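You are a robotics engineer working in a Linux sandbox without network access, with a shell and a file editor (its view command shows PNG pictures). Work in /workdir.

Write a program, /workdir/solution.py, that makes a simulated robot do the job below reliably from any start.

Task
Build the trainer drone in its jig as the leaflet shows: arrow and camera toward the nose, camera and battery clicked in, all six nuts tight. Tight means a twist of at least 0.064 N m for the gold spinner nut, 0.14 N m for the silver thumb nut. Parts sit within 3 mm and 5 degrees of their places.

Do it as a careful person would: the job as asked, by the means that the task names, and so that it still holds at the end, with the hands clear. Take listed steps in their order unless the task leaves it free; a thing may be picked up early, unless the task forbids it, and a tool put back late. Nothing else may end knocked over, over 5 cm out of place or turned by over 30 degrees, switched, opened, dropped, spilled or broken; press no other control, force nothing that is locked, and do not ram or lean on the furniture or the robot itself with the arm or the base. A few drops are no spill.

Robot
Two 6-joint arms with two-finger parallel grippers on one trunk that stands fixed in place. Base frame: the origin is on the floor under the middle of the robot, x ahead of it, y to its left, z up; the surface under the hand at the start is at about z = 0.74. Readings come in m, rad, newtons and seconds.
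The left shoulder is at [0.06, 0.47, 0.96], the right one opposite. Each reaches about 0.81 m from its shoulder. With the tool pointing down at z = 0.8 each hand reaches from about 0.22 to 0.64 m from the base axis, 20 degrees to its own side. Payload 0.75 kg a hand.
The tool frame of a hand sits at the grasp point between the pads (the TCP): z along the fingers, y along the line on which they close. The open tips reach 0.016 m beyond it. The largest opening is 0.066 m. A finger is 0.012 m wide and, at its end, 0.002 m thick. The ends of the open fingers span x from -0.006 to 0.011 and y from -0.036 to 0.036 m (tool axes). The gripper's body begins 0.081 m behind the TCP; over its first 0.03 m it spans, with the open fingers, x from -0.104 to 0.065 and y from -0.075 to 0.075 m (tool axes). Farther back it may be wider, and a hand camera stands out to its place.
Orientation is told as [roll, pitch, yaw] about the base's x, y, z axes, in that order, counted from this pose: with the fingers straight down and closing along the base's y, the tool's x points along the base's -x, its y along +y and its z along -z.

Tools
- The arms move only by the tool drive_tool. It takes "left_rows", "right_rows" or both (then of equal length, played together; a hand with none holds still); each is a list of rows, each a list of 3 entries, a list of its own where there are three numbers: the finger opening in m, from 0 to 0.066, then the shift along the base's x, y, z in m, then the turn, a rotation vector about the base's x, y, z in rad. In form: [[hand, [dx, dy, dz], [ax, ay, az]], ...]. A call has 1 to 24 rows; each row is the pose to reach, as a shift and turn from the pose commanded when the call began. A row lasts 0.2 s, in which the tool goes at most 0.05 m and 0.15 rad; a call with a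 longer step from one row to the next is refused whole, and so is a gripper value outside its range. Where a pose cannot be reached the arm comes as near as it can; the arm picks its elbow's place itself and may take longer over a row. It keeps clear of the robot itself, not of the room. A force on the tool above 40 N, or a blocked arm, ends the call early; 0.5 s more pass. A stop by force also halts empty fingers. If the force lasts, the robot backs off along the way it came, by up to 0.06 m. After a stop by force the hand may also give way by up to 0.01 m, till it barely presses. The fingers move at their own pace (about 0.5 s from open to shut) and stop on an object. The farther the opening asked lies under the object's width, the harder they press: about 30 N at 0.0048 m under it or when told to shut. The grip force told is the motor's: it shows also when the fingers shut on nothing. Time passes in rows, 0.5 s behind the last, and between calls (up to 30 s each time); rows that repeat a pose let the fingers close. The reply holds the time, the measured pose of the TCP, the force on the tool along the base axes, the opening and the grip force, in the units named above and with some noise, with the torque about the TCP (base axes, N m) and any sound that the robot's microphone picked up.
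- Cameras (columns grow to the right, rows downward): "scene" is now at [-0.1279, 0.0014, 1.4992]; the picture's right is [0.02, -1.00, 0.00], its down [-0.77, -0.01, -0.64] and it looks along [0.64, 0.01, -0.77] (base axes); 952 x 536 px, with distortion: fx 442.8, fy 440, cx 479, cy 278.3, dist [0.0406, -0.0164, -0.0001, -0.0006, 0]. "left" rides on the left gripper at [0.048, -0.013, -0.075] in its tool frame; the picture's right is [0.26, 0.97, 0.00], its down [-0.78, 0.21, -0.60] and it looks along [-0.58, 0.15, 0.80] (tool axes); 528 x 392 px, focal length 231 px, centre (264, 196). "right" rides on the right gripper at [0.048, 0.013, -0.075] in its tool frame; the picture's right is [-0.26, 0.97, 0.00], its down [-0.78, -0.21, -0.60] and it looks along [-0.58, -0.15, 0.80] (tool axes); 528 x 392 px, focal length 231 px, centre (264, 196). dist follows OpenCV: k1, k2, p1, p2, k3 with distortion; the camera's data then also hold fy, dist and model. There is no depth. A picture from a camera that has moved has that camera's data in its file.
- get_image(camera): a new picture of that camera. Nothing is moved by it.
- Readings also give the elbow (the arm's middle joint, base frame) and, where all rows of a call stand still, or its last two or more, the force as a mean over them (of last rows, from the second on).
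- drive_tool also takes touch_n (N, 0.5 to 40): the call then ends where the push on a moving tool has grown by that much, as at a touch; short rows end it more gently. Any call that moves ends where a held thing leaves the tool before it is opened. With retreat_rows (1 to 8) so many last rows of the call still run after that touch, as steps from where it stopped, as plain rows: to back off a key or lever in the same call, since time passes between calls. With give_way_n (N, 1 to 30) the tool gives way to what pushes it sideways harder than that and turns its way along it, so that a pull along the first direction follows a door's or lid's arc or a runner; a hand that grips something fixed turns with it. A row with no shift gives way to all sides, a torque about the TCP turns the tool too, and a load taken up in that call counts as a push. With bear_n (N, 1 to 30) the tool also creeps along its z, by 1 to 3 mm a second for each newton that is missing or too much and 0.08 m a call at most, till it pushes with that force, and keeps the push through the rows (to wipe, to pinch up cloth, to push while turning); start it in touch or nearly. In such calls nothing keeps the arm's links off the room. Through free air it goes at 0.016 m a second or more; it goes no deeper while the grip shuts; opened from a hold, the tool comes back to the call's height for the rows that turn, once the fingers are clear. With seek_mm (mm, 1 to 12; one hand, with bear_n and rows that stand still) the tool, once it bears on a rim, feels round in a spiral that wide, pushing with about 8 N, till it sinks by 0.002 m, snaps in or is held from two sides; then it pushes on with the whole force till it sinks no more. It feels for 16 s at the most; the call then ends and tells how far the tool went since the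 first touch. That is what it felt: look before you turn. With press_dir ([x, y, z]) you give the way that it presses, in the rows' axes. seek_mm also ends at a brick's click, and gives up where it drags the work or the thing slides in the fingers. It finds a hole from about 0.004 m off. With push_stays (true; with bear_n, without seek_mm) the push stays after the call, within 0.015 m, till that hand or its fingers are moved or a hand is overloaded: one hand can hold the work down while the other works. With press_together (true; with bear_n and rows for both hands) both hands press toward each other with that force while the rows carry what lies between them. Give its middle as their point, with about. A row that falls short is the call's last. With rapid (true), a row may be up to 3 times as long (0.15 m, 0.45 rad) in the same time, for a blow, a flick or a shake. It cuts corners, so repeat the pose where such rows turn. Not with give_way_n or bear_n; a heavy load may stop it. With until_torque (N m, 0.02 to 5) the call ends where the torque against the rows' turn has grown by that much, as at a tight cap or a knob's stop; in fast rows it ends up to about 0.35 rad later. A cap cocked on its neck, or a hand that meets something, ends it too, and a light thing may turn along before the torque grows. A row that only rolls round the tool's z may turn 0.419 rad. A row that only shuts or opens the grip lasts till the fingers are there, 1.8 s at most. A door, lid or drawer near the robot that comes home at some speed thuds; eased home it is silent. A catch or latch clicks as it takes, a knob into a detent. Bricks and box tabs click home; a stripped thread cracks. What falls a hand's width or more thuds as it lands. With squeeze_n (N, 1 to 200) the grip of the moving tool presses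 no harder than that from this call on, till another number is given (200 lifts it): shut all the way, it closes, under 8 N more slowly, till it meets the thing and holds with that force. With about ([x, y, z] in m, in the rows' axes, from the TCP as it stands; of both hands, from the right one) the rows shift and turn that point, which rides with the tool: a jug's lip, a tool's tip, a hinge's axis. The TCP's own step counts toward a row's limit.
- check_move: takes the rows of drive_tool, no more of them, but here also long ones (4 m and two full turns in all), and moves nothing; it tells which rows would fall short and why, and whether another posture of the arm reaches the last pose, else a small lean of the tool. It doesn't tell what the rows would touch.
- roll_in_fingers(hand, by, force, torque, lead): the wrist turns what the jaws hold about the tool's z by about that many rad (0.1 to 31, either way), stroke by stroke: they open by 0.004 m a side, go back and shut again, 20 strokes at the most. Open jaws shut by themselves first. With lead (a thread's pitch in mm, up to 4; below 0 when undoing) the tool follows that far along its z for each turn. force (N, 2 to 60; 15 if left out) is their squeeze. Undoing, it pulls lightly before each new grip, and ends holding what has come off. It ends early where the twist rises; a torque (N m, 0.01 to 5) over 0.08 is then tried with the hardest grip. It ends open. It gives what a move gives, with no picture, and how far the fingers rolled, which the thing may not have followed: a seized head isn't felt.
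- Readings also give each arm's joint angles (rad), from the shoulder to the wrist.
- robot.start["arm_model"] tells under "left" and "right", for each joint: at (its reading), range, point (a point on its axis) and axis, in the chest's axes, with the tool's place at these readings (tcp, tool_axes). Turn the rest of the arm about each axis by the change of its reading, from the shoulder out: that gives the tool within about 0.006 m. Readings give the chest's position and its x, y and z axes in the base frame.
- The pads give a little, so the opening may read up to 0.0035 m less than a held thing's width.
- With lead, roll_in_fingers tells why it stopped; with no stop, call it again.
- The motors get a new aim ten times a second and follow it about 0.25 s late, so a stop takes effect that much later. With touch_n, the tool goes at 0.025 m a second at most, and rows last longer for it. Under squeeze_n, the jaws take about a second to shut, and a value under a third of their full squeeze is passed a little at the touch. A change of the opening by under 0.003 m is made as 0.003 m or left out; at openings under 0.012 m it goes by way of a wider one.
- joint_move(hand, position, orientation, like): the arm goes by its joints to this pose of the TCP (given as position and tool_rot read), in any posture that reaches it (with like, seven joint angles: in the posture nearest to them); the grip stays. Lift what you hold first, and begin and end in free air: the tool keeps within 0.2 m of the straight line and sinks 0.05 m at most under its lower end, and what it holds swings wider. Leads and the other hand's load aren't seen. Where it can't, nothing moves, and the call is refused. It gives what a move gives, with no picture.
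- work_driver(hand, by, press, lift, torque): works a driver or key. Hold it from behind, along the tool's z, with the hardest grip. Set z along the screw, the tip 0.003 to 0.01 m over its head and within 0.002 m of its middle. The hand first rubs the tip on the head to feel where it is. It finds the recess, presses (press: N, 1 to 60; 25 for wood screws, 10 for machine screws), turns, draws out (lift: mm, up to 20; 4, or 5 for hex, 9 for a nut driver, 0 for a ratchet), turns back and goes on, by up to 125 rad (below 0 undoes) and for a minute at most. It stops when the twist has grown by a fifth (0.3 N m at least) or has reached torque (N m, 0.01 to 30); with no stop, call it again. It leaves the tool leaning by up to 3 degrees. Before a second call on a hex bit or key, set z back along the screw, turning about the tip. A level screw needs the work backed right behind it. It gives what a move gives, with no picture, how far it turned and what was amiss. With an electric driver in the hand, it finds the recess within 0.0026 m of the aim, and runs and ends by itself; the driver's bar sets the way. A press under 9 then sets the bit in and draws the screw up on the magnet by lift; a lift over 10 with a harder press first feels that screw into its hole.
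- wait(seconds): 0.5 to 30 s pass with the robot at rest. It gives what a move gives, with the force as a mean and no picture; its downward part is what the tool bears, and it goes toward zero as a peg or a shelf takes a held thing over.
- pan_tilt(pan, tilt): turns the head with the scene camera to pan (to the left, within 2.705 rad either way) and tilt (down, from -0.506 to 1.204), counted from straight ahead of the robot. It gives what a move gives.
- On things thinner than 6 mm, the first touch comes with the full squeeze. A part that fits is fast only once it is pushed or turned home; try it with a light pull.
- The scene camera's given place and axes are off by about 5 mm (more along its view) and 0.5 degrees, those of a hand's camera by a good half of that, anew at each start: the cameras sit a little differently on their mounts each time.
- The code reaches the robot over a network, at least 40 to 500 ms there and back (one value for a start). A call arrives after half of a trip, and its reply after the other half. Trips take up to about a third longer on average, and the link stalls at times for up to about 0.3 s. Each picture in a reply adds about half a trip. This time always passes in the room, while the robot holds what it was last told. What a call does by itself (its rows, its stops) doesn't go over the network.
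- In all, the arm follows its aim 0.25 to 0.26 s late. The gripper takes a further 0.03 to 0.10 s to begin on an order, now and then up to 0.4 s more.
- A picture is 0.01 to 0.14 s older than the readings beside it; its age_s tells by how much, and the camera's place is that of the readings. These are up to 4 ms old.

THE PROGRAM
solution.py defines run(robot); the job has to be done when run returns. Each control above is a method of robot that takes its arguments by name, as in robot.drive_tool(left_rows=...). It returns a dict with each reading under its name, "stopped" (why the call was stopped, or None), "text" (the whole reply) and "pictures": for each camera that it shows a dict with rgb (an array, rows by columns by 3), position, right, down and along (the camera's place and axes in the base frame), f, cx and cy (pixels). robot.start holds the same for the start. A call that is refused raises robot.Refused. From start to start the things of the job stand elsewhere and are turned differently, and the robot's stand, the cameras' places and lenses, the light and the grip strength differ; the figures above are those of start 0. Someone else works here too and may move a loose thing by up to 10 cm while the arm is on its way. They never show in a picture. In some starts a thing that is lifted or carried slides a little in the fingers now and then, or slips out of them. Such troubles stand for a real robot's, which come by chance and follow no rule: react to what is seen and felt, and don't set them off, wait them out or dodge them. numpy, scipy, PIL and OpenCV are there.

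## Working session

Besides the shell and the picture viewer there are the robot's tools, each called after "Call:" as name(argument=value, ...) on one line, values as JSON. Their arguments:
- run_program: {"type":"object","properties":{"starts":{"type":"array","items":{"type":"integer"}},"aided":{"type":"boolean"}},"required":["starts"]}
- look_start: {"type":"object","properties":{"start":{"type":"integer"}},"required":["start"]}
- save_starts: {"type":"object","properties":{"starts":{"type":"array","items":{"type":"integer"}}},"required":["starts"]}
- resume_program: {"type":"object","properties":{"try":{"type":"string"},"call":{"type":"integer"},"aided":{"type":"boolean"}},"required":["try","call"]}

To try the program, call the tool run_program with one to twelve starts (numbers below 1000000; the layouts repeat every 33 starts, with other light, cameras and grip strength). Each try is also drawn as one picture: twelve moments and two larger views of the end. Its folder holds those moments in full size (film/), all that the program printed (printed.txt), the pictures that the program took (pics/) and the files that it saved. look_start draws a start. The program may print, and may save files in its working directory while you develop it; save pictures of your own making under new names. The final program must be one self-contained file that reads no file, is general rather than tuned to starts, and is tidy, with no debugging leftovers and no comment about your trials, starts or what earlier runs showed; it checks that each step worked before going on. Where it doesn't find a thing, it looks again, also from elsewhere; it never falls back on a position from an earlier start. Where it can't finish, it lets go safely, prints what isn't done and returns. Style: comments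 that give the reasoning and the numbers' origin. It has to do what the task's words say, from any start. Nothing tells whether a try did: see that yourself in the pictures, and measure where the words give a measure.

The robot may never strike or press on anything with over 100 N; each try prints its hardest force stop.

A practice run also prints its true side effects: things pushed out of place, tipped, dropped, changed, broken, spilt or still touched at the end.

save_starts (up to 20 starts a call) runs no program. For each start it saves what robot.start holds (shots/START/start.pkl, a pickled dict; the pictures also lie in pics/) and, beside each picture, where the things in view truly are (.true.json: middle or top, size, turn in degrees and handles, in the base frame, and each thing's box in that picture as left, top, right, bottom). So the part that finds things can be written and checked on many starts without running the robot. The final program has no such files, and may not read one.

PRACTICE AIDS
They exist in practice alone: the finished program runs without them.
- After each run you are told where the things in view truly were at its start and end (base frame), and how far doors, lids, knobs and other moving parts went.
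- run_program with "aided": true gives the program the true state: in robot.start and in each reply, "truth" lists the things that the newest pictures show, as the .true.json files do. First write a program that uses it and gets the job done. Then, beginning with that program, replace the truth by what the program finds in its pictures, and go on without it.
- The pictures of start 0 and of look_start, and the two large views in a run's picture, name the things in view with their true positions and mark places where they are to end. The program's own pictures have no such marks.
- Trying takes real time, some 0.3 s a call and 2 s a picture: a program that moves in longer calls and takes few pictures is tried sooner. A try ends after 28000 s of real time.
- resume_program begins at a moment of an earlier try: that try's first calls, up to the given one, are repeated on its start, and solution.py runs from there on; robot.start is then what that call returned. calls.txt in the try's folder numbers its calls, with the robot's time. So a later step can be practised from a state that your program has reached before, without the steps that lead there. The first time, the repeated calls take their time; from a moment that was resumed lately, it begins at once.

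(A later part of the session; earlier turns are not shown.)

```bash
cd /workdir/dev; wc -l *.py | tail -30; cat fitter.py
```

```text
    56 arm.py
   206 bench.py
   243 build.py
   122 calib.py
    62 dbg.py
    53 dlog.py
    45 ex.py
   113 find.py
   206 fitter.py
    80 geo.py
   228 hand.py
    28 kin.py
    62 paints.py
   231 parts.py
   320 plan.py
    79 pm.py
   227 screw.py
    94 shape.py
   190 view.py
   263 work.py
    60 x1.py
    26 x2.py
    31 x3.py
    48 x4.py
   100 x5.py
    41 x6.py
    81 x7.py
    27 x8.py
    45 x9.py
  3367 total
from work import *
#--


class Search:
    """Where a hole may yet be, given that the pictures place it to a millimetre and that it was not under past tries."""

    def __init__(self):
        steps = np.arange(-16, 17) * 0.25 * MM
        self.places = np.stack(np.meshgrid(steps, steps), -1)
        self.odds = (1 + (norm(self.places) / (1.5 * MM)) ** 2) ** -2.5

    def aim(self):
        # The hand lands within about 0.7 mm of its aim.
        return np.r_[self.places.reshape(-1, 2)[cv2.GaussianBlur(self.odds, (0, 0), 3).argmax()], 0]

    def rule_out(self, aim, end):
        """A blocked tip slides from about its aim to where it ends, and the hole was not on that way."""
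        for place, share in ((aim, 0.55), ((aim + end) / 2, 0.45), (end, 0.55)):
            self.odds = self.odds * (1 - share * np.exp(-(norm(self.places - place[:2]) / MM) ** 4))


class Fitter(Worker):
    """Fits a part that is in the hand into the drone."""

    def host(self, kind, seat):
        if kind.host:
            return next(part for part in self.things if part.kind is kind.host)
        return min((part for part in self.built if part.kind in ARMS), key=lambda part: norm(part.middle - seat[:3, 3]))

    def seat_on_host(self, kind, seat):
        """A seat of the leaflet, moved along with the part that locates it."""
        host = self.host(kind, seat)
        drawn = [T for other, place in seats_in(self.jig) if other is host.kind for T in alike(other, place)] or [self.jig]
        return host.T @ inv(min(drawn, key=lambda T: abs(T - host.T).sum())) @ seat

    def sway_of(self, part):
        """The way in which a part on a motor moves when the arm swivels on its pins, which have a few degrees of play."""
        return unit(np.cross(UP, (part.T - self.jig)[:3, 3])) * (part.kind.host is None)

    def unseat(self, part):
        self.built.remove(part)
        self.loose.append(part)
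        self.last_carried = part

    def joined(self, parts):
        """Several parts as one shape in the jig's frame."""
        return Shape([solid for part in parts for solid in moved(part.kind.shape.solids, inv(self.jig) @ part.T)])

    def frame(self, but=None):
        """The jig and what is built in it, without the propellers, which spin, and their nuts."""
        return self.joined(part for part in self.fixtures[:1] + self.built if part is not but and part.kind.host or part.kind is JIG)

    def locate_frame(self, shots, site, error):
        """How the frame appears shifted round a site from the hand's present posture."""
        T, match, length = fit(shots, self.frame(), error @ self.jig, [], [1.5 * MM, 1.5 * MM, MM] + [0.003] * 3, (5, 3, 2), 400,
                               prior=self.jig, pivot=apply(inv(self.jig), site))
        log('frame', show(pose((T @ inv(self.jig))[:3, :3], apply(T @ inv(self.jig), site) - site)), match, length)  #D
        return T @ inv(self.jig)

    def locate(self, shot, host, site, error):
        """The same for one part of the frame, which has some play in it."""
        error = self.locate_frame([shot], site, error)
        others = [(part.kind.shape, error @ part.T) for part in self.fixtures[:1] + self.built if part is not host]
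        sd = [0.4 * MM, 0.4 * MM, 0.1 * MM, 0.001, 0.001, 0.008 if host.kind in ARMS else 0.004]
        H, match, length = fit([shot], host.kind.shape, error @ host.T, others, sd, (3, 2), pivot=host.kind.mates.mean(0))
        log('host', show(inv(error @ host.T) @ H), match, length)  #D
        load = shot.hand.load  #D
        note('sight', shot, ([(load.kind.shape, shot.tool @ load.T)] if load else []) + [(host.kind.shape, H)], others + [(shot.fingers, shot.tool)])  #D
        return H @ inv(host.T)

    def sight(self, hand, host, error):
        """Looks at the load and at the part that takes it."""
        shot, load = hand.look(), hand.load
        self.weigh_up(hand, shot)
        if load.match < 0.3:
            raise Trouble(f'the {load.kind.name} has turned in the fingers')
        shot.covered = shot.covered | cv2.dilate(shot.mask([(load.kind.shape, shot.tool @ load.T)]), np.ones((5, 5), np.uint8))
        return self.locate(shot, host, apply(shot.tool @ load.T, load.kind.marks.mean(0)), error)

    def engage(self, hand, seat):
        """Pecks with the load until it goes onto its pins or between its walls. Returns the seat as the hand sees it.

        Each peck is aimed some 9 mm past the first touch, so that the soft arm presses with a few newtons if blocked.
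        """
        load, search, error = hand.load, Search(), np.eye(4)
        kind, host = load.kind, self.host(load.kind, seat)

        def tool(height, aside=0):
            return shifted(error @ seat, height * UP + aside) @ inv(load.T)

        def offset():
            return apply(hand.T @ load.T, kind.mates) - apply(error @ seat, kind.mates)

        self.travel(hand, tool(kind.entry + 0.015))
        error = self.sight(hand, host, error)
        self.easiest(hand, [(seat, 0)])
        hand.go(tool(kind.entry + 0.004), 0.05)
        error = self.sight(hand, host, error)
        for attempt in range(24):
            aside = search.aim()
            above, below = tool(kind.entry + 0.004, aside), tool(max(kind.entry - 0.009, -0.003), aside)
            hand.follow(np.vstack([hand.line(above, 0.04), hand.line(below, 0.03, above)]), free=False)
            log('peck', attempt, aside[:2] * 1e3, offset().ravel().round(4) * 1e3)  #D
            if offset()[:, 2].max() < kind.inside or attempt % 4 == 3:
                error = self.sight(hand, host, error)
                log('seen', offset().ravel().round(4) * 1e3)  #D
                # A nut also gets that low by sliding off the side of its stud.
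                if offset()[:, 2].max() < kind.inside and (kind.fold or norm(offset()[0, :2]) < (1.7 + 0.1 * attempt) * MM):
                    return error @ seat
            search.rule_out(aside, offset().mean(0))
        raise Trouble(f'the {kind.name} does not go in')

    def insert(self, hand, seat):
        """Takes the load home and lets it go. The camera and the battery are pressed ever harder until they click."""
        load, hand.clicked = hand.load, False
        kind = load.kind
        seat = self.easiest(hand, [(T, gap(T, seat)[1]) for T in alike(kind, seat)])
        seen = self.engage(hand, seat)
        mark(self, 'engaged')  #D
        if kind in CLICKING:
            for newtons in (12, 16, 20, 24, 26):
                if not hand.clicked:
                    hand.bear(newtons)
            hand.bear(1)
            if not hand.clicked:
                raise Trouble(f'the {kind.name} does not click in')
        elif kind in PROPS:
            hand.go(shifted(hand.T, (seen - hand.T @ load.T)[2, 3] * UP), 0.04, free=False)
        elif kind.entry > 0.006:
            hand.go(shifted(seen, -0.003 * UP) @ inv(load.T), 0.04, free=False)
        log('down', show(inv(seen) @ hand.T @ load.T))  #D
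        self.let_go(hand)
        return Part(kind, seat)

    def pictures_of(self, hand, point, distance, shape):
        """Two pictures of a point of the drone, their cameras placed so that they agree on a shape in the jig's frame."""
        shots = self.overlook(hand, point, distance)
        for shot in shots:
            T = fit([shot], shape, self.jig, [], [2 * MM] * 3 + [0.005] * 3, (5, 3, 2), 400, pivot=apply(inv(self.jig), point))[0]
            shot.T = self.jig @ inv(T) @ shot.T
        return shots

    def measure(self, hand, part):
        """Looks at a built part from two sides. Returns its best fit in its seat, its best fit at all, and the pictures."""
        kind, seat, frame = part.kind, part.T, self.frame(part)
        shots, others = self.pictures_of(hand, part.middle, max(0.15, 2.2 * kind.shape.radius), frame), [(frame, self.jig)]
        starts, play = [seat], 0.7 * MM
        if kind in PROPS:
            spun = (fit(shots, kind.shape, seat @ pose(rot_z(yaw)), others, [2 * MM, 2 * MM, MM, 0.01, 0.01, 0.2], (8, 4), 100)
                    for yaw in np.radians(np.arange(0, 120, 8)))
            seat = pose(rot_z(yaw_of(max(spun, key=lambda found: found[1])[0])), seat[:3, 3])
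        if kind in ARMS:
            starts = [turned(seat, rot_z(yaw), apply(seat, kind.mates.mean(0))) for yaw in (0, 0.03, -0.03)]
        elif kind in PROPS:
            starts, play = [shifted(seat, aside * MM * self.sway_of(part)) for aside in (0, 3.5, -3.5)], 1.5 * MM
        seated = max((fit(shots, kind.shape, T, others, [play, play, 0.1 * MM, 0.001, 0.001, 0.03], (4, 3, 2), pivot=kind.mates.mean(0))
                      for T in starts), key=lambda found: found[1])
        free = max((fit(shots, kind.shape, shifted(seated[0], lift * UP), others, [3 * MM] * 3 + [0.06] * 3, (8, 5, 3, 2))
                    for lift in np.linspace(0, kind.entry, 3)), key=lambda found: found[1])
        log('PLACED', kind.name, show(inv(seat) @ seated[0]), seated[1], 'free', show(inv(seat) @ free[0]), free[1])  #D
        for shot in shots: note('check ' + kind.name, shot, [(kind.shape, seated[0]), (kind.shape, free[0])], others)  #D
        return Part(kind, *seated[:2]), Part(kind, *free[:2]), shots

    def check(self, hand, part):
        """Makes sure that a part sits in its place; if not, it counts as loose again."""
        kind = part.kind
        seated, free, shots = self.measure(hand, part)
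        if max(seated.match, free.match) < 0.3:
            self.lose(part)
        off = norm(apply(free.T, kind.mates) - apply(seated.T, kind.mates)).max()
        askew = free.match > seated.match + 0.03 and off > 2.5 * MM
        if askew or kind is BOARD and gap(arrow_way(seated, shots), seated.T)[1] > 1:
            part.T = free.T
            self.unseat(part)
            raise Trouble(f'the {kind.name} does not sit right')
        part.T = seated.T
        if not kind.host:
            self.swivel(self.host(kind, part.T), part.T[:3, 3])

    def find_nut(self, shots, nut, guess, others, rise):
        """The pose of a nut on its stud, which may be higher or lower than a guess by rise.

        A motor sways by up to 8 mm, and the gold nut on it shows better by its colour than by its edges.
        """
        gold, sway = nut.kind is SPINNER, self.sway_of(nut)
        sd = np.r_[0.8 * MM + 1.5 * MM * abs(sway[:2]), rise, 0.003, 0.003, 0.001]
        starts = [0 * UP, rise * UP, -rise * UP] + [aside * MM * sway for aside in (3, -3, 6.5, -6.5) if gold]
        found = max((Part(nut.kind, *fit(shots, nut.kind.shape, shifted(guess, start), others, sd, (5, 3, 2))[:2]) for start in starts),
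                    key=lambda seen: seen.match + gold * seen.painted(shots))
        for shot in shots: note('nut', shot, [found.body], others)  #D
        log('   match', found.match, found.painted(shots))  #D
        if (found.painted(shots) if gold else found.match) < 0.2:
            self.lose(nut)
        return found.T

    def view_nut(self, nut):
        """Measures a nut on its stud from above."""
        frame = self.frame(nut)
        shots = self.pictures_of(self.nearest(nut.middle), nut.middle, 0.15, frame)
        nut.T = self.find_nut(shots, nut, nut.T, [(frame, self.jig)], 1.5 * MM)

    def swivel(self, arm, point):
        """Notes that a motor arm has turned on its pins so that its shaft stands under a point."""
        pins = apply(arm.T, arm.kind.mates.mean(0))
        arm.T = turned(arm.T, rot_z(math.atan2(*(point - pins)[1::-1]) - yaw_of(arm.T)), pins)
```

```bash
cd /workdir/dev; cat screw.py build.py
```

```text
from fitter import *
#--
PITCH = 0.8 * MM
# For each kind of nut: its width, the twist that counts as tight, and the squeeze for tightening. The pads slip at
# 0.4 to 0.7 times the squeeze times the width, which is well over that twist and too little to strip the thread.
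NUTS = {THUMB_NUT: (19.6 * MM, 0.14, 28), SPINNER: (13.8 * MM, 0.064, 19)}
# How high above a nut's seat the fingertips may stay (mm), each with a cost: the pads roll off a nut that stands
# still the sooner, the less of it they cover. At 9.3 mm they pass over the battery's fence.
TIP_HEIGHTS = {THUMB_NUT: {3.5: 0.0, 5.0: 0.15, 6.5: 0.35, 9.3: 1.7}, SPINNER: {3.5: 0.0, 5.0: 0.5}}
HEADING_STEP = math.radians(4)
# The pictures give a nut's height to within this.
HEIGHT_DOUBT = 1.2 * MM
# A nut that stands lower than this may be on its seat already.
NEARLY_DOWN = 2.8 * MM


def best_stroke(hands, room, kind, seat, firm):
    """The hand, its first pose and the angle for a clockwise sweep round a nut, at one lean and with ease.

    A light stroke is as long as fits in one call, 128 degrees. A firm one is deep, and ends after 48 degrees.
    """
    best, longest, width = (-np.inf, None, None, 0), 12 if firm else 32, NUTS[kind][0]
    for hand, (low, price), lean in itertools.product(hands, TIP_HEIGHTS[kind].items(), np.radians(np.arange(-44, 61, 4))):
        # At a forward lean the camera looks down along the nut, and tells its height badly.
        price = price if firm else 0.2 * price + 0.3 * (lean > 0.25)
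        if math.log(longest) - price < best[0]:
            continue
        headings = bearing(hand, seat[:3, 3]) - HEADING_STEP * np.arange(-67, 68)
        R, drop = tool_turn(0, lean), 3 * math.cos(lean) + 5 * abs(math.sin(lean))
        tools = np.array([pose(rot_z(heading), seat[:3, 3]) for heading in headings]) @ pose(R, (low + drop) * MM * UP - R @ PAD)
        q, cost = hand.joints_for(tools), strain(hand, tools)
        ok = cost < 0.8
        for opening in (width, width + 8 * MM):
            ok[ok] = room.headroom(hand_at(tools[ok], opening), 2) > MM
        steps, run = abs(np.diff(q, axis=0)), 0
        for i in range(1, len(tools)):
            run = min(run + 1, longest) if ok[i] and ok[i - 1] and steps[i - 1].max() < 0.25 else 0
            if run > 2:
                # The less the shoulder has to move, the truer the stroke.
                worth = math.log(run - 1.5) - price - 0.3 * cost[i - run:i + 1].max() - 15 * steps[i - run:i, 1].mean()
                best = max(best, (worth, hand, tools[i - run], run * HEADING_STEP), key=lambda stroke: stroke[0])
    return best[1:]


class Runner:
    """Turns a nut clockwise, stroke by stroke. The tool cannot stand upright so far out, so it sweeps round a cone.

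    Its poses are laid out round the nut's seat. error is how the jig appears shifted to the hand in this posture.
    """

    def __init__(self, fitter, nut, seat, firm):
        self.fitter, self.nut, self.seat, self.firm = fitter, nut, seat, firm
        self.error, self.centre = np.eye(4), np.zeros(3)
        self.width, self.tight, self.squeeze = NUTS[nut.kind]
        self.hand, self.first, self.sweep = best_stroke(fitter.hands, fitter.room(nut), nut.kind, seat, firm)
        if self.hand is None:
            raise Trouble(f'no hand can turn the {nut.kind.name}')
        log('stroke', self.hand.side, math.degrees(self.sweep), 'lean', math.degrees(math.acos(-self.first[2, 2])) * np.sign(self.first[2, 0]), 'firm' * firm, 'pad', (apply(self.first, PAD)[2] - seat[2, 3]) * 1e3)  #D
        self.sway = fitter.sway_of(nut)
        # Some 6 degrees of each stroke go into the slack of the wrist and the pads.
        self.drop = PITCH * (self.sweep - 0.1) / (2 * math.pi)
        self.lay_out(self.sweep)

    def lay_out(self, sweep):
        """Divides a sweep into rows of 8 degrees, with three shorter ones at each end."""
        count = np.arange(round(sweep / (2 * HEADING_STEP)) + 3)
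        shares = np.cumsum(np.r_[0, np.minimum(4, 1 + np.minimum(count, count[::-1]))])
        self.shares = shares / shares[-1]
        self.laid_out = np.array([turned(self.first, rot_z(-sweep * share), self.seat[:3, 3]) for share in self.shares])

    @property
    def tools(self):
        return pose(None, self.centre) @ self.laid_out

    @property
    def height(self):
        return self.nut.T[2, 3] - self.seat[2, 3]

    @property
    def twist(self):
        """The twist about the nut's axis. Only the torque about the tool's own is free of the large joints' friction."""
        axis = self.hand.reading[:3, 2]
        return self.hand.reply[self.hand.side + '_ft_torque'] @ axis / axis[2]

    def miss(self, k):
        return apply(self.hand.T, PAD) - apply(self.tools[k], PAD)

    def path_through(self, tools):
        """Joint angles for some poses and a last, slight clockwise roll, so that the wrist's friction always reads alike."""
        path = self.hand.joints_for(tools)
        return np.vstack([path, path[-1] + (0, 0, 0, 0, 0, 0.02 * MIRROR[self.hand.side])])

    def approach(self):
        """Comes down round the nut at the sweep's end, and looks at it from there and from the sweep's start."""
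        hand, fitter = self.hand, self.fitter
        hand.opening = self.width + 0.013
        fitter.travel(hand, shifted(self.tools[-1], 0.025 * UP))
        shots = [hand.look()]
        self.error = fitter.locate_frame(shots, self.nut.middle, self.error)
        self.aim_at(shots)
        hand.opening = self.width + 0.010
        hand.go(self.tools[-1], 0.04, free=False)
        shots = self.look_both_ways()
        self.error = fitter.locate_frame(shots, self.nut.middle, self.error)
        self.aim_at(shots)

    def aim_at(self, shots):
        """Measures the nut, and centres the strokes on it. A motor arm that has swivelled is drawn back a little."""
        fitter, nut = self.fitter, self.nut
        others = [(part.kind.shape, self.error @ part.T) for part in fitter.fixtures[:1] + fitter.built if part.kind not in PROPS and part is not nut]
        # Only the two ends of a long stroke differ enough for their pictures to give a height.
        gauges = len(shots) > 1 and not self.firm
        T = fitter.find_nut(shots, nut, self.error @ nut.T, others, (2 if gauges else 0.3) * MM)
        log('nut', self.height * 1e3, '->', ((inv(self.error @ self.seat) @ T)[:3, 3] * 1e3).round(1), truth('nut', self.seat))  #D
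        nut.T = pose(self.seat[:3, :3], (inv(self.error) @ T)[:3, 3])
        if gauges:
            nut.to_go = max(0.0, self.height) + HEIGHT_DOUBT
        swivel = (nut.T - self.seat)[:3, 3] @ self.sway
        self.centre = T[:3, 3] - self.seat[:3, 3] - self.height * UP - np.clip(swivel, -MM, MM) * self.sway

    def swing_back(self):
        """Opens the fingers and goes back to the sweep's start in an arch, which keeps them off what lies below."""
        hand = self.hand
        arch = np.array([shifted(T, 4 * MM * UP * math.sin(math.pi * share) ** 0.5) for T, share in zip(self.tools, self.shares)])
        path = self.path_through(arch[::-1])
        back = hand.leads(path)
        hand.send([back[0], self.width + 0.009, *back[1:], back[-1], back[-1]])
        hand.learn_aim(path[-1])

    def look_both_ways(self):
        first = self.hand.look()
        self.swing_back()
        return [first, self.hand.look()]

    def get_round(self):
        """Makes sure that the open fingers stand round the nut at the sweep's start."""
        if norm(self.miss(0)) > 2.5 * MM:
            log('  again', self.miss(0) * 1e3)  #D
            self.hand.go(shifted(self.tools[0], 0.008 * UP), 0.05)
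            self.hand.go(self.tools[0], 0.04)
            if self.hand.settle(self.tools[0]) > 4 * MM:
                raise Trouble(f'the fingers do not get round the {self.nut.kind.name}')

    def stroke(self, squeeze):
        """Grips the nut and sweeps round. Returns by how much the twist then exceeds that on the open hand."""
        hand, idle = self.hand, self.twist
        self.get_round()
        start = self.miss(0)  #D
        self.nut.T, self.nut.to_go = shifted(self.nut.T, -np.clip(self.height, 0, self.drop) * UP), self.nut.to_go - self.drop
        # The hand bears down a little while it grips, so as not to lift the drone. No nut takes as much as 0.8 N m.
        ahead = hand.leads(self.path_through(pose(None, -0.7 * MM * UP) @ self.tools))
        try:
            hand.send([0.0, ahead[0], *ahead, ahead[-1]], squeeze_n=squeeze, until_torque=0.8)
        except Stopped:
            # Mostly the pads have rolled off the nut, which they do only when it stands still.
            self.nut.to_go -= PITCH / 2
            raise
        log('  stroke', squeeze, (start * 1e3).round(1), (self.miss(-1) * 1e3).round(1), hand.width * 1e3, hand.reply[hand.side + '_grip_force'], 'tz', self.twist, idle, self.twist - idle)  #D
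        if abs(hand.width - self.width) > 3.5 * MM or hand.heard('crack'):
            raise Trouble(f'the {self.nut.kind.name} gives way')
        return self.twist - idle

    def turn(self, drop, squeeze, astray=np.inf):
        """Strokes that should lower the nut by drop, unless one ends astray, and a look. Returns the drop that is due."""
        for count in range(1, math.ceil(drop / self.drop) + 1):
            self.stroke(squeeze)
            if count * self.drop >= drop or norm(self.miss(-1)[:2]) > astray:
                break
            self.swing_back()
        self.hand.send([self.width + 0.009] * 2)
        self.aim_at(self.look_both_ways())
        return count * self.drop

    def run_down(self, lowest):
        """Turns the nut down to a height with a light grip, looking after every two turns at the most."""
        before, due, stalls = self.height, 0.0, 0
        while self.height > lowest + 0.3 * MM:
            due += self.turn(min(2 * PITCH, self.height - lowest), 10 + 3 * stalls, 3 * MM)
            if due > PITCH:
                stalls += before - self.height < 0.4 * due
                before, due = self.height, 0.0
            if stalls and self.height < NEARLY_DOWN:
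                return
            if stalls > 2:
                if self.height > THREAD[self.nut.kind] - MM:
                    self.fitter.unseat(self.nut)
                raise Trouble(f'the {self.nut.kind.name} does not run down')

    def feel(self):
        """The twist that the nut holds. It rises and falls with the nut's facets, so the strokes differ in length."""
        twists = []
        for share in (1.0, 0.8, 0.6) * 2:
            self.lay_out(share * self.sweep)
            twists.append(self.stroke(self.squeeze))
            self.swing_back()
        self.lay_out(self.sweep)
        log('  FEEL', np.round(twists, 2))  #D
        return sorted(twists)[-2]

    def tighten(self):
        """Makes the strokes that are still to go, in the last of which the pads slip, and measures the twist.

        The wrist's torque is a rough gauge, so it also does if the nut has had three more turns than it has room for.
        """
        while self.nut.to_go > -3 * PITCH:
            drop = min(PITCH, self.nut.to_go - 4 * self.drop)
            if drop < self.drop and self.feel() > self.tight:
                return
            self.turn(drop if drop >= self.drop else PITCH / 2, self.squeeze)

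    def draw(self, shift):
        """Grips the nut and draws it aside.

        That takes up to 6 N, for which the soft arm has to aim up to 25 mm farther, and about 2 mm spring back.
        """
        hand, way = self.hand, unit(shift)
        self.centre = self.centre + np.clip((self.nut.T - self.seat)[:3, 3] @ self.sway, -MM, MM) * self.sway
        self.get_round()
        hand.send([0.0] * 3, squeeze_n=self.squeeze)
        start = hand.T
        for reach in np.arange(0.005, 0.03, 0.003):
            hand.go(shifted(start, reach * (way - 0.15 * UP)), 0.03, free=False)
            log('  draw', reach * 1e3, (hand.T - start)[:3, 3] * 1e3)  #D
            if (hand.T - start)[:3, 3] @ way > norm(shift) + 0.5 * MM:
                break
        hand.send([hand.idle(hand.q)] * 2)
        self.fitter.let_go(hand)
from screw import *
#--


class Builder(Fitter):
    """Goes through the leaflet's steps."""

    def part_of(self, step):
        return next((part for part in self.built if part.step == step), None)

    def open_seats(self):
        return [seat for step, seat in enumerate(seats_in(self.jig)) if not self.part_of(step)]

    def plan(self, part, seat):
        return next_move(self.hands, part, alike(part.kind, seat), self.room(part), self.jig, self.penalty.get(part.kind, 0.0))

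    def plan_aside(self, part, keep_off=()):
        """The best carry of a part to a spot that stays free, and from where it can go on to its seat."""
        seat = next(seat for kind, seat in self.open_seats() if kind is part.kind)
        to_come = [(DISC if kind in PROPS else kind.shape, T) for kind, T in self.open_seats()]
        return by_relay(self.hands, part, alike(part.kind, shifted(seat, THREAD.get(part.kind, 0) * UP)), self.room(part),
                        Room(self.bodies(part) + to_come + list(keep_off)), self.jig, self.penalty.get(part.kind, 0.0))

    def effort(self, part, room):
        """The cost of the best grip by which a part can be picked up at all."""
        return min(cheapest(part.kind, ease(hand, part.kind, part.T), [(room, part.T)])[0] for hand in self.hands)

    def shut_in_by(self, kind, seat):
        """A loose part that would be hard to pick up once a seat is filled, or that lies in the way of filling it."""
        body = (DISC if kind in PROPS else kind.shape), seat
        spare = [part for part in self.loose if part.kind is not kind and norm(part.middle - apply(seat, kind.shape.middle)) < 0.2]
        for part in spare:
            now, then = (self.effort(part, Room(self.bodies(part) + more)) for more in ([], [body]))
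            if np.isfinite(now) and then > max(now + 0.8, 3.0):
                return part
        return None

    def in_way_of(self, part):
        """The loose part without which another could be picked up most easily."""
        near = [other for other in self.loose if other is not part and norm(other.middle - part.middle) < 0.1 + other.kind.shape.radius]
        return min(near, key=lambda other: min(self.effort(part, self.room(part, other)), 50) + norm(other.middle - part.middle), default=None)

    def next_carry(self, kind, seat):
        """The part to be carried next for a step, and a function that plans that carry."""
        part = self.shut_in_by(kind, seat)
        if part:
            return part, lambda: self.plan_aside(part)
        parts = sorted((part for part in self.loose if part.kind is kind), key=lambda part: norm(part.middle - seat[:3, 3]))
        # A part that is on its way already, or that was put wrongly, is taken first.
        wanted = self.last_carried if self.last_carried in parts else parts[0]
        if not wanted.inspected or np.isfinite(self.effort(wanted, self.room(wanted))) or not self.in_way_of(wanted):
            return wanted, lambda: self.plan(wanted, seat)
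        part = self.in_way_of(wanted)
        return part, lambda: self.plan_aside(part, [(DISC, pose(None, wanted.middle + 0.04 * UP))])

    def build_in(self, hand, part, step):
        part.step = step
        self.built.append(part)
        if hand.doubt > 3 or clearance(hand, self.room(), [hand.q]) < 0.02:
            self.lift(hand)
        if part.kind not in NUTS:
            self.check(hand, part)

    def carry(self, step):
        """Makes one carry toward filling a step's seat."""
        kind, seat = seats_in(self.jig)[step]
        seat = shifted(self.seat_on_host(kind, seat), THREAD.get(kind, 0) * UP)
        if self.missing(kind) and (kind in self.last_seen or not any(part.kind is kind for part in self.loose)):
            self.search(kind)
        part, plan = self.next_carry(kind, seat)
        hand = plan().hand or self.nearest(part.middle)
        self.inspect(hand, part)
        home = min(alike(kind, seat), key=lambda T: gap(T, part.T)[1])
        home = shifted(home, np.clip((part.T - home)[2, 3], -THREAD.get(kind, 0), 0) * UP)
        if part.kind is kind and kind not in CLICKING and tilt_of(part.T) < 0.1 and norm(
                apply(part.T, kind.mates) - apply(home, kind.mates)).max() < (3 if kind.host else 6) * MM:
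            # It slipped out of the fingers right over its seat, or it is a nut that was lost from sight on its stud.
            self.loose.remove(part)
            return self.build_in(hand, Part(kind, home), step)
        move = plan()
        if not np.isfinite(move.cost):
            raise Trouble(f'no hand gets at the {part.kind.name}')
        log('move', part.kind.name, move.hand.side, move.cost, move.final, show(move.goal), 'hold', grips_of(part.kind).centre[move.grip] * 1e3, 'lean', math.degrees(math.acos(-(part.T @ grips_of(part.kind).T[move.grip])[2, 2])))  #D
        if move.hand is not hand:
            self.inspect(move.hand, part)
        before = self.penalty.get(part.kind, 0.0)
        self.take(move.hand, part, move.grip)
        mark(self, 'held')  #D
        if move.final:
            self.build_in(move.hand, self.insert(move.hand, move.goal), step)
        else:
            self.set_down(move.hand, move.goal)
            self.last_carried = self.loose[-1]
        self.penalty[part.kind] = 0.0 if move.final else before

    def fill(self, step):
        """Carries until a step's seat is filled, and returns the part in it."""
        for _ in range(8):
            if self.part_of(step):
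                return self.part_of(step)
            self.carry(step)
        raise Trouble(f'the {seats_in(self.jig)[step][0].name} does not get to its place')

    def runner(self, step, firm):
        runner = Runner(self, self.fill(step), seats_in(self.jig)[step][1], firm)
        runner.approach()
        return runner

    def height(self, step):
        return (self.fill(step).T - seats_in(self.jig)[step][1])[2, 3]

    def run_down(self, step, lowest):
        """Runs a nut down to a height above its seat, unless it is nearly down already."""
        if self.height(step) > NEARLY_DOWN:
            runner = self.runner(step, False)
            runner.run_down(lowest)
            self.lift(runner.hand)

    def tighten(self, step, times=1):
        """Tightens a nut, unless that was done so many times, and sees that it is down on its seat."""
        nut = self.fill(step)
        if nut.tightenings < times:
            runner = self.runner(step, True)
            runner.tighten()
            self.lift(runner.hand)
            self.view_nut(nut)
            log('TIGHT', self.height(step) * 1e3, truth('nut', nut.T))  #D
            if self.height(step) > NEARLY_DOWN:
                raise Trouble(f'the {nut.kind.name} is not down on its seat')
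            nut.T, nut.to_go, nut.tightenings = shifted(nut.T, -self.height(step) * UP), 0.0, times

    def true_up(self, step):
        """Tightening may swivel a motor's arm on its pins. This draws it back by its nut, if need be.

        The motor is twice as far from the pins as the arm's middle, so a little more than 3 mm there is let pass in the end.
        """
        self.do(step)
        nut, seat = self.part_of(step), seats_in(self.jig)[step][1]
        while nut.draws < 3:
            self.view_nut(nut)
            nut.T = shifted(nut.T, -self.height(step) * UP)
            self.swivel(self.host(SPINNER, seat), nut.T[:3, 3])
            off = (nut.T - seat)[:3, 3] @ self.sway_of(nut)
            log('true up', off * 1e3, truth('nut', seat))  #D
            if abs(off) < (2.4 + 0.4 * nut.draws) * MM:
                return
            nut.draws += 1
            runner = self.runner(step, False)
            runner.draw(-off * runner.sway)
            self.lift(runner.hand)
            nut.T = seat

    def seat_frame(self):
        """The frame lies loose in the jig and may have ridden up on a tab. If so, presses it down at its middle."""
        frame = self.joined(part for part in self.built if part.kind.host and part.kind not in ARMS)
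        top = max(self.built, key=lambda part: part.middle[2] - norm((part.middle - self.jig[:3, 3])[:2]))
        point, corners = apply(top.T, (0, 0, top.kind.shape.high[2])), np.array([(x, y, 0.024) for x in (-0.088, 0.064) for y in (-0.028, 0.028)])
        hand = self.nearest(point)
        for attempt in range(3):
            shots = self.pictures_of(hand, point - 0.04 * UP, 0.21, JIG.shape)
            T, match, _ = max((fit(shots, frame, self.jig @ pose(rot_y(tilt), abs(tilt) * 0.076 * UP), [], [MM, MM, 2 * MM, 0.03, 0.03, 0.02], (5, 3, 2), 400)
                               for tilt in (0, 0.03, -0.03)), key=lambda found: found[1])
            raised_by = (apply(T, corners) - apply(self.jig, corners))[:, 2].max()
            log('frame raised', raised_by * 1e3, show(inv(self.jig) @ T), match)  #D
            for shot in shots: note('frame', shot, [(frame, T)], [(JIG.shape, self.jig)])  #D
            if raised_by < (1.8 + 0.6 * attempt) * MM:
                return
            hand.opening = 0.0
            tools = np.array([pose(R, point + 6 * MM * UP - R @ PAD) for lean in np.arange(0, 1, 0.1) for R in [tool_turn(bearing(hand, point), lean)]])
            tool = tools[np.argmin(strain(hand, tools) + tools[:, 2, 2])]
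            self.travel(hand, shifted(tool, 0.02 * UP))
            hand.go(tool, 0.04)
            for newtons in (12, 1):
                hand.bear(newtons)
            self.lift(hand)
        raise Trouble('the frame does not lie flat in the jig')

    def do(self, step):
        kind, seat = seats_in(self.jig)[step]
        if kind in PROPS and not self.part_of(step):
            arm = self.host(kind, seat)
            arm.T = self.measure(self.nearest(seat[:3, 3]), arm)[0].T
        self.fill(step)
        if kind is SPINNER:
            self.run_down(step, 0.3 * MM)
            self.tighten(step)
        elif kind is THUMB_NUT and seats_in(self.jig)[step + 1][0] is THUMB_NUT:
            # One thumb nut alone would tip the plates like a see-saw, so the first waits just short of its seat.
            self.run_down(step, 0.9 * MM)
        elif kind is THUMB_NUT:
            self.run_down(step - 1, 0.9 * MM)
            # The light strokes cover little of a low thumb nut, so they end before it can stall.
            self.run_down(step, 1.8 * MM)
            for k, times in ((step, 1), (step - 1, 1), (step, 2)):
                self.tighten(k, times)

    def persist(self, action, *arguments):
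        """Tries something until it works, clearing up after each mishap."""
        for attempt in range(14):
            try:
                self.recover()
                if attempt and any(part.kind is TRAY for part in self.built) and action != self.seat_frame:
                    self.seat_frame()
                return action(*arguments)
            except Exception as trouble:
                # Besides a Trouble this may be a call that the robot refuses, or a fit that has no picture to go by.
                log('TROUBLE', trouble, '' if isinstance(trouble, Trouble) else __import__('traceback').format_exc())  #D
                mark(self, 'trouble')  #D
                why = trouble
        raise Trouble(why)

    def build(self, first=0):
        for step in range(first, len(seats_in(self.jig))):
            self.done = step  #D
            mark(self, 'step')  #D
            self.persist(self.do, step)
        for nut in [part for part in self.built if part.kind is SPINNER]:
            self.persist(self.true_up, nut.step)
        self.persist(self.seat_frame)

    def withdraw(self):
        """Sets down whatever is still held, and takes both hands clear of the bench."""
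        self.persist(self.rest, self.hands)

    def undone(self):
        unfitted = [f'{KIT[kind] - fitted} {kind.name} not fitted' for kind in KIT
                    for fitted in [sum(part.kind is kind for part in self.built)] if fitted < KIT[kind]]
        return unfitted + [f'a {part.kind.name} not tight' for part in self.built if part.kind in NUTS and not part.tightenings]


def run(robot):
    builder = Builder(robot)
    try:
        builder.persist(builder.set_up)
        builder.persist(builder.survey)
        builder.build()
        print('The drone is built.')
    except Trouble as trouble:
        print(f'Stopped because {trouble}. Not done:', ', '.join(builder.undone()) or 'the last check')
    try:
        builder.withdraw()
    except Trouble as trouble:
        print(f'The hands are not parked, because {trouble}.')
```

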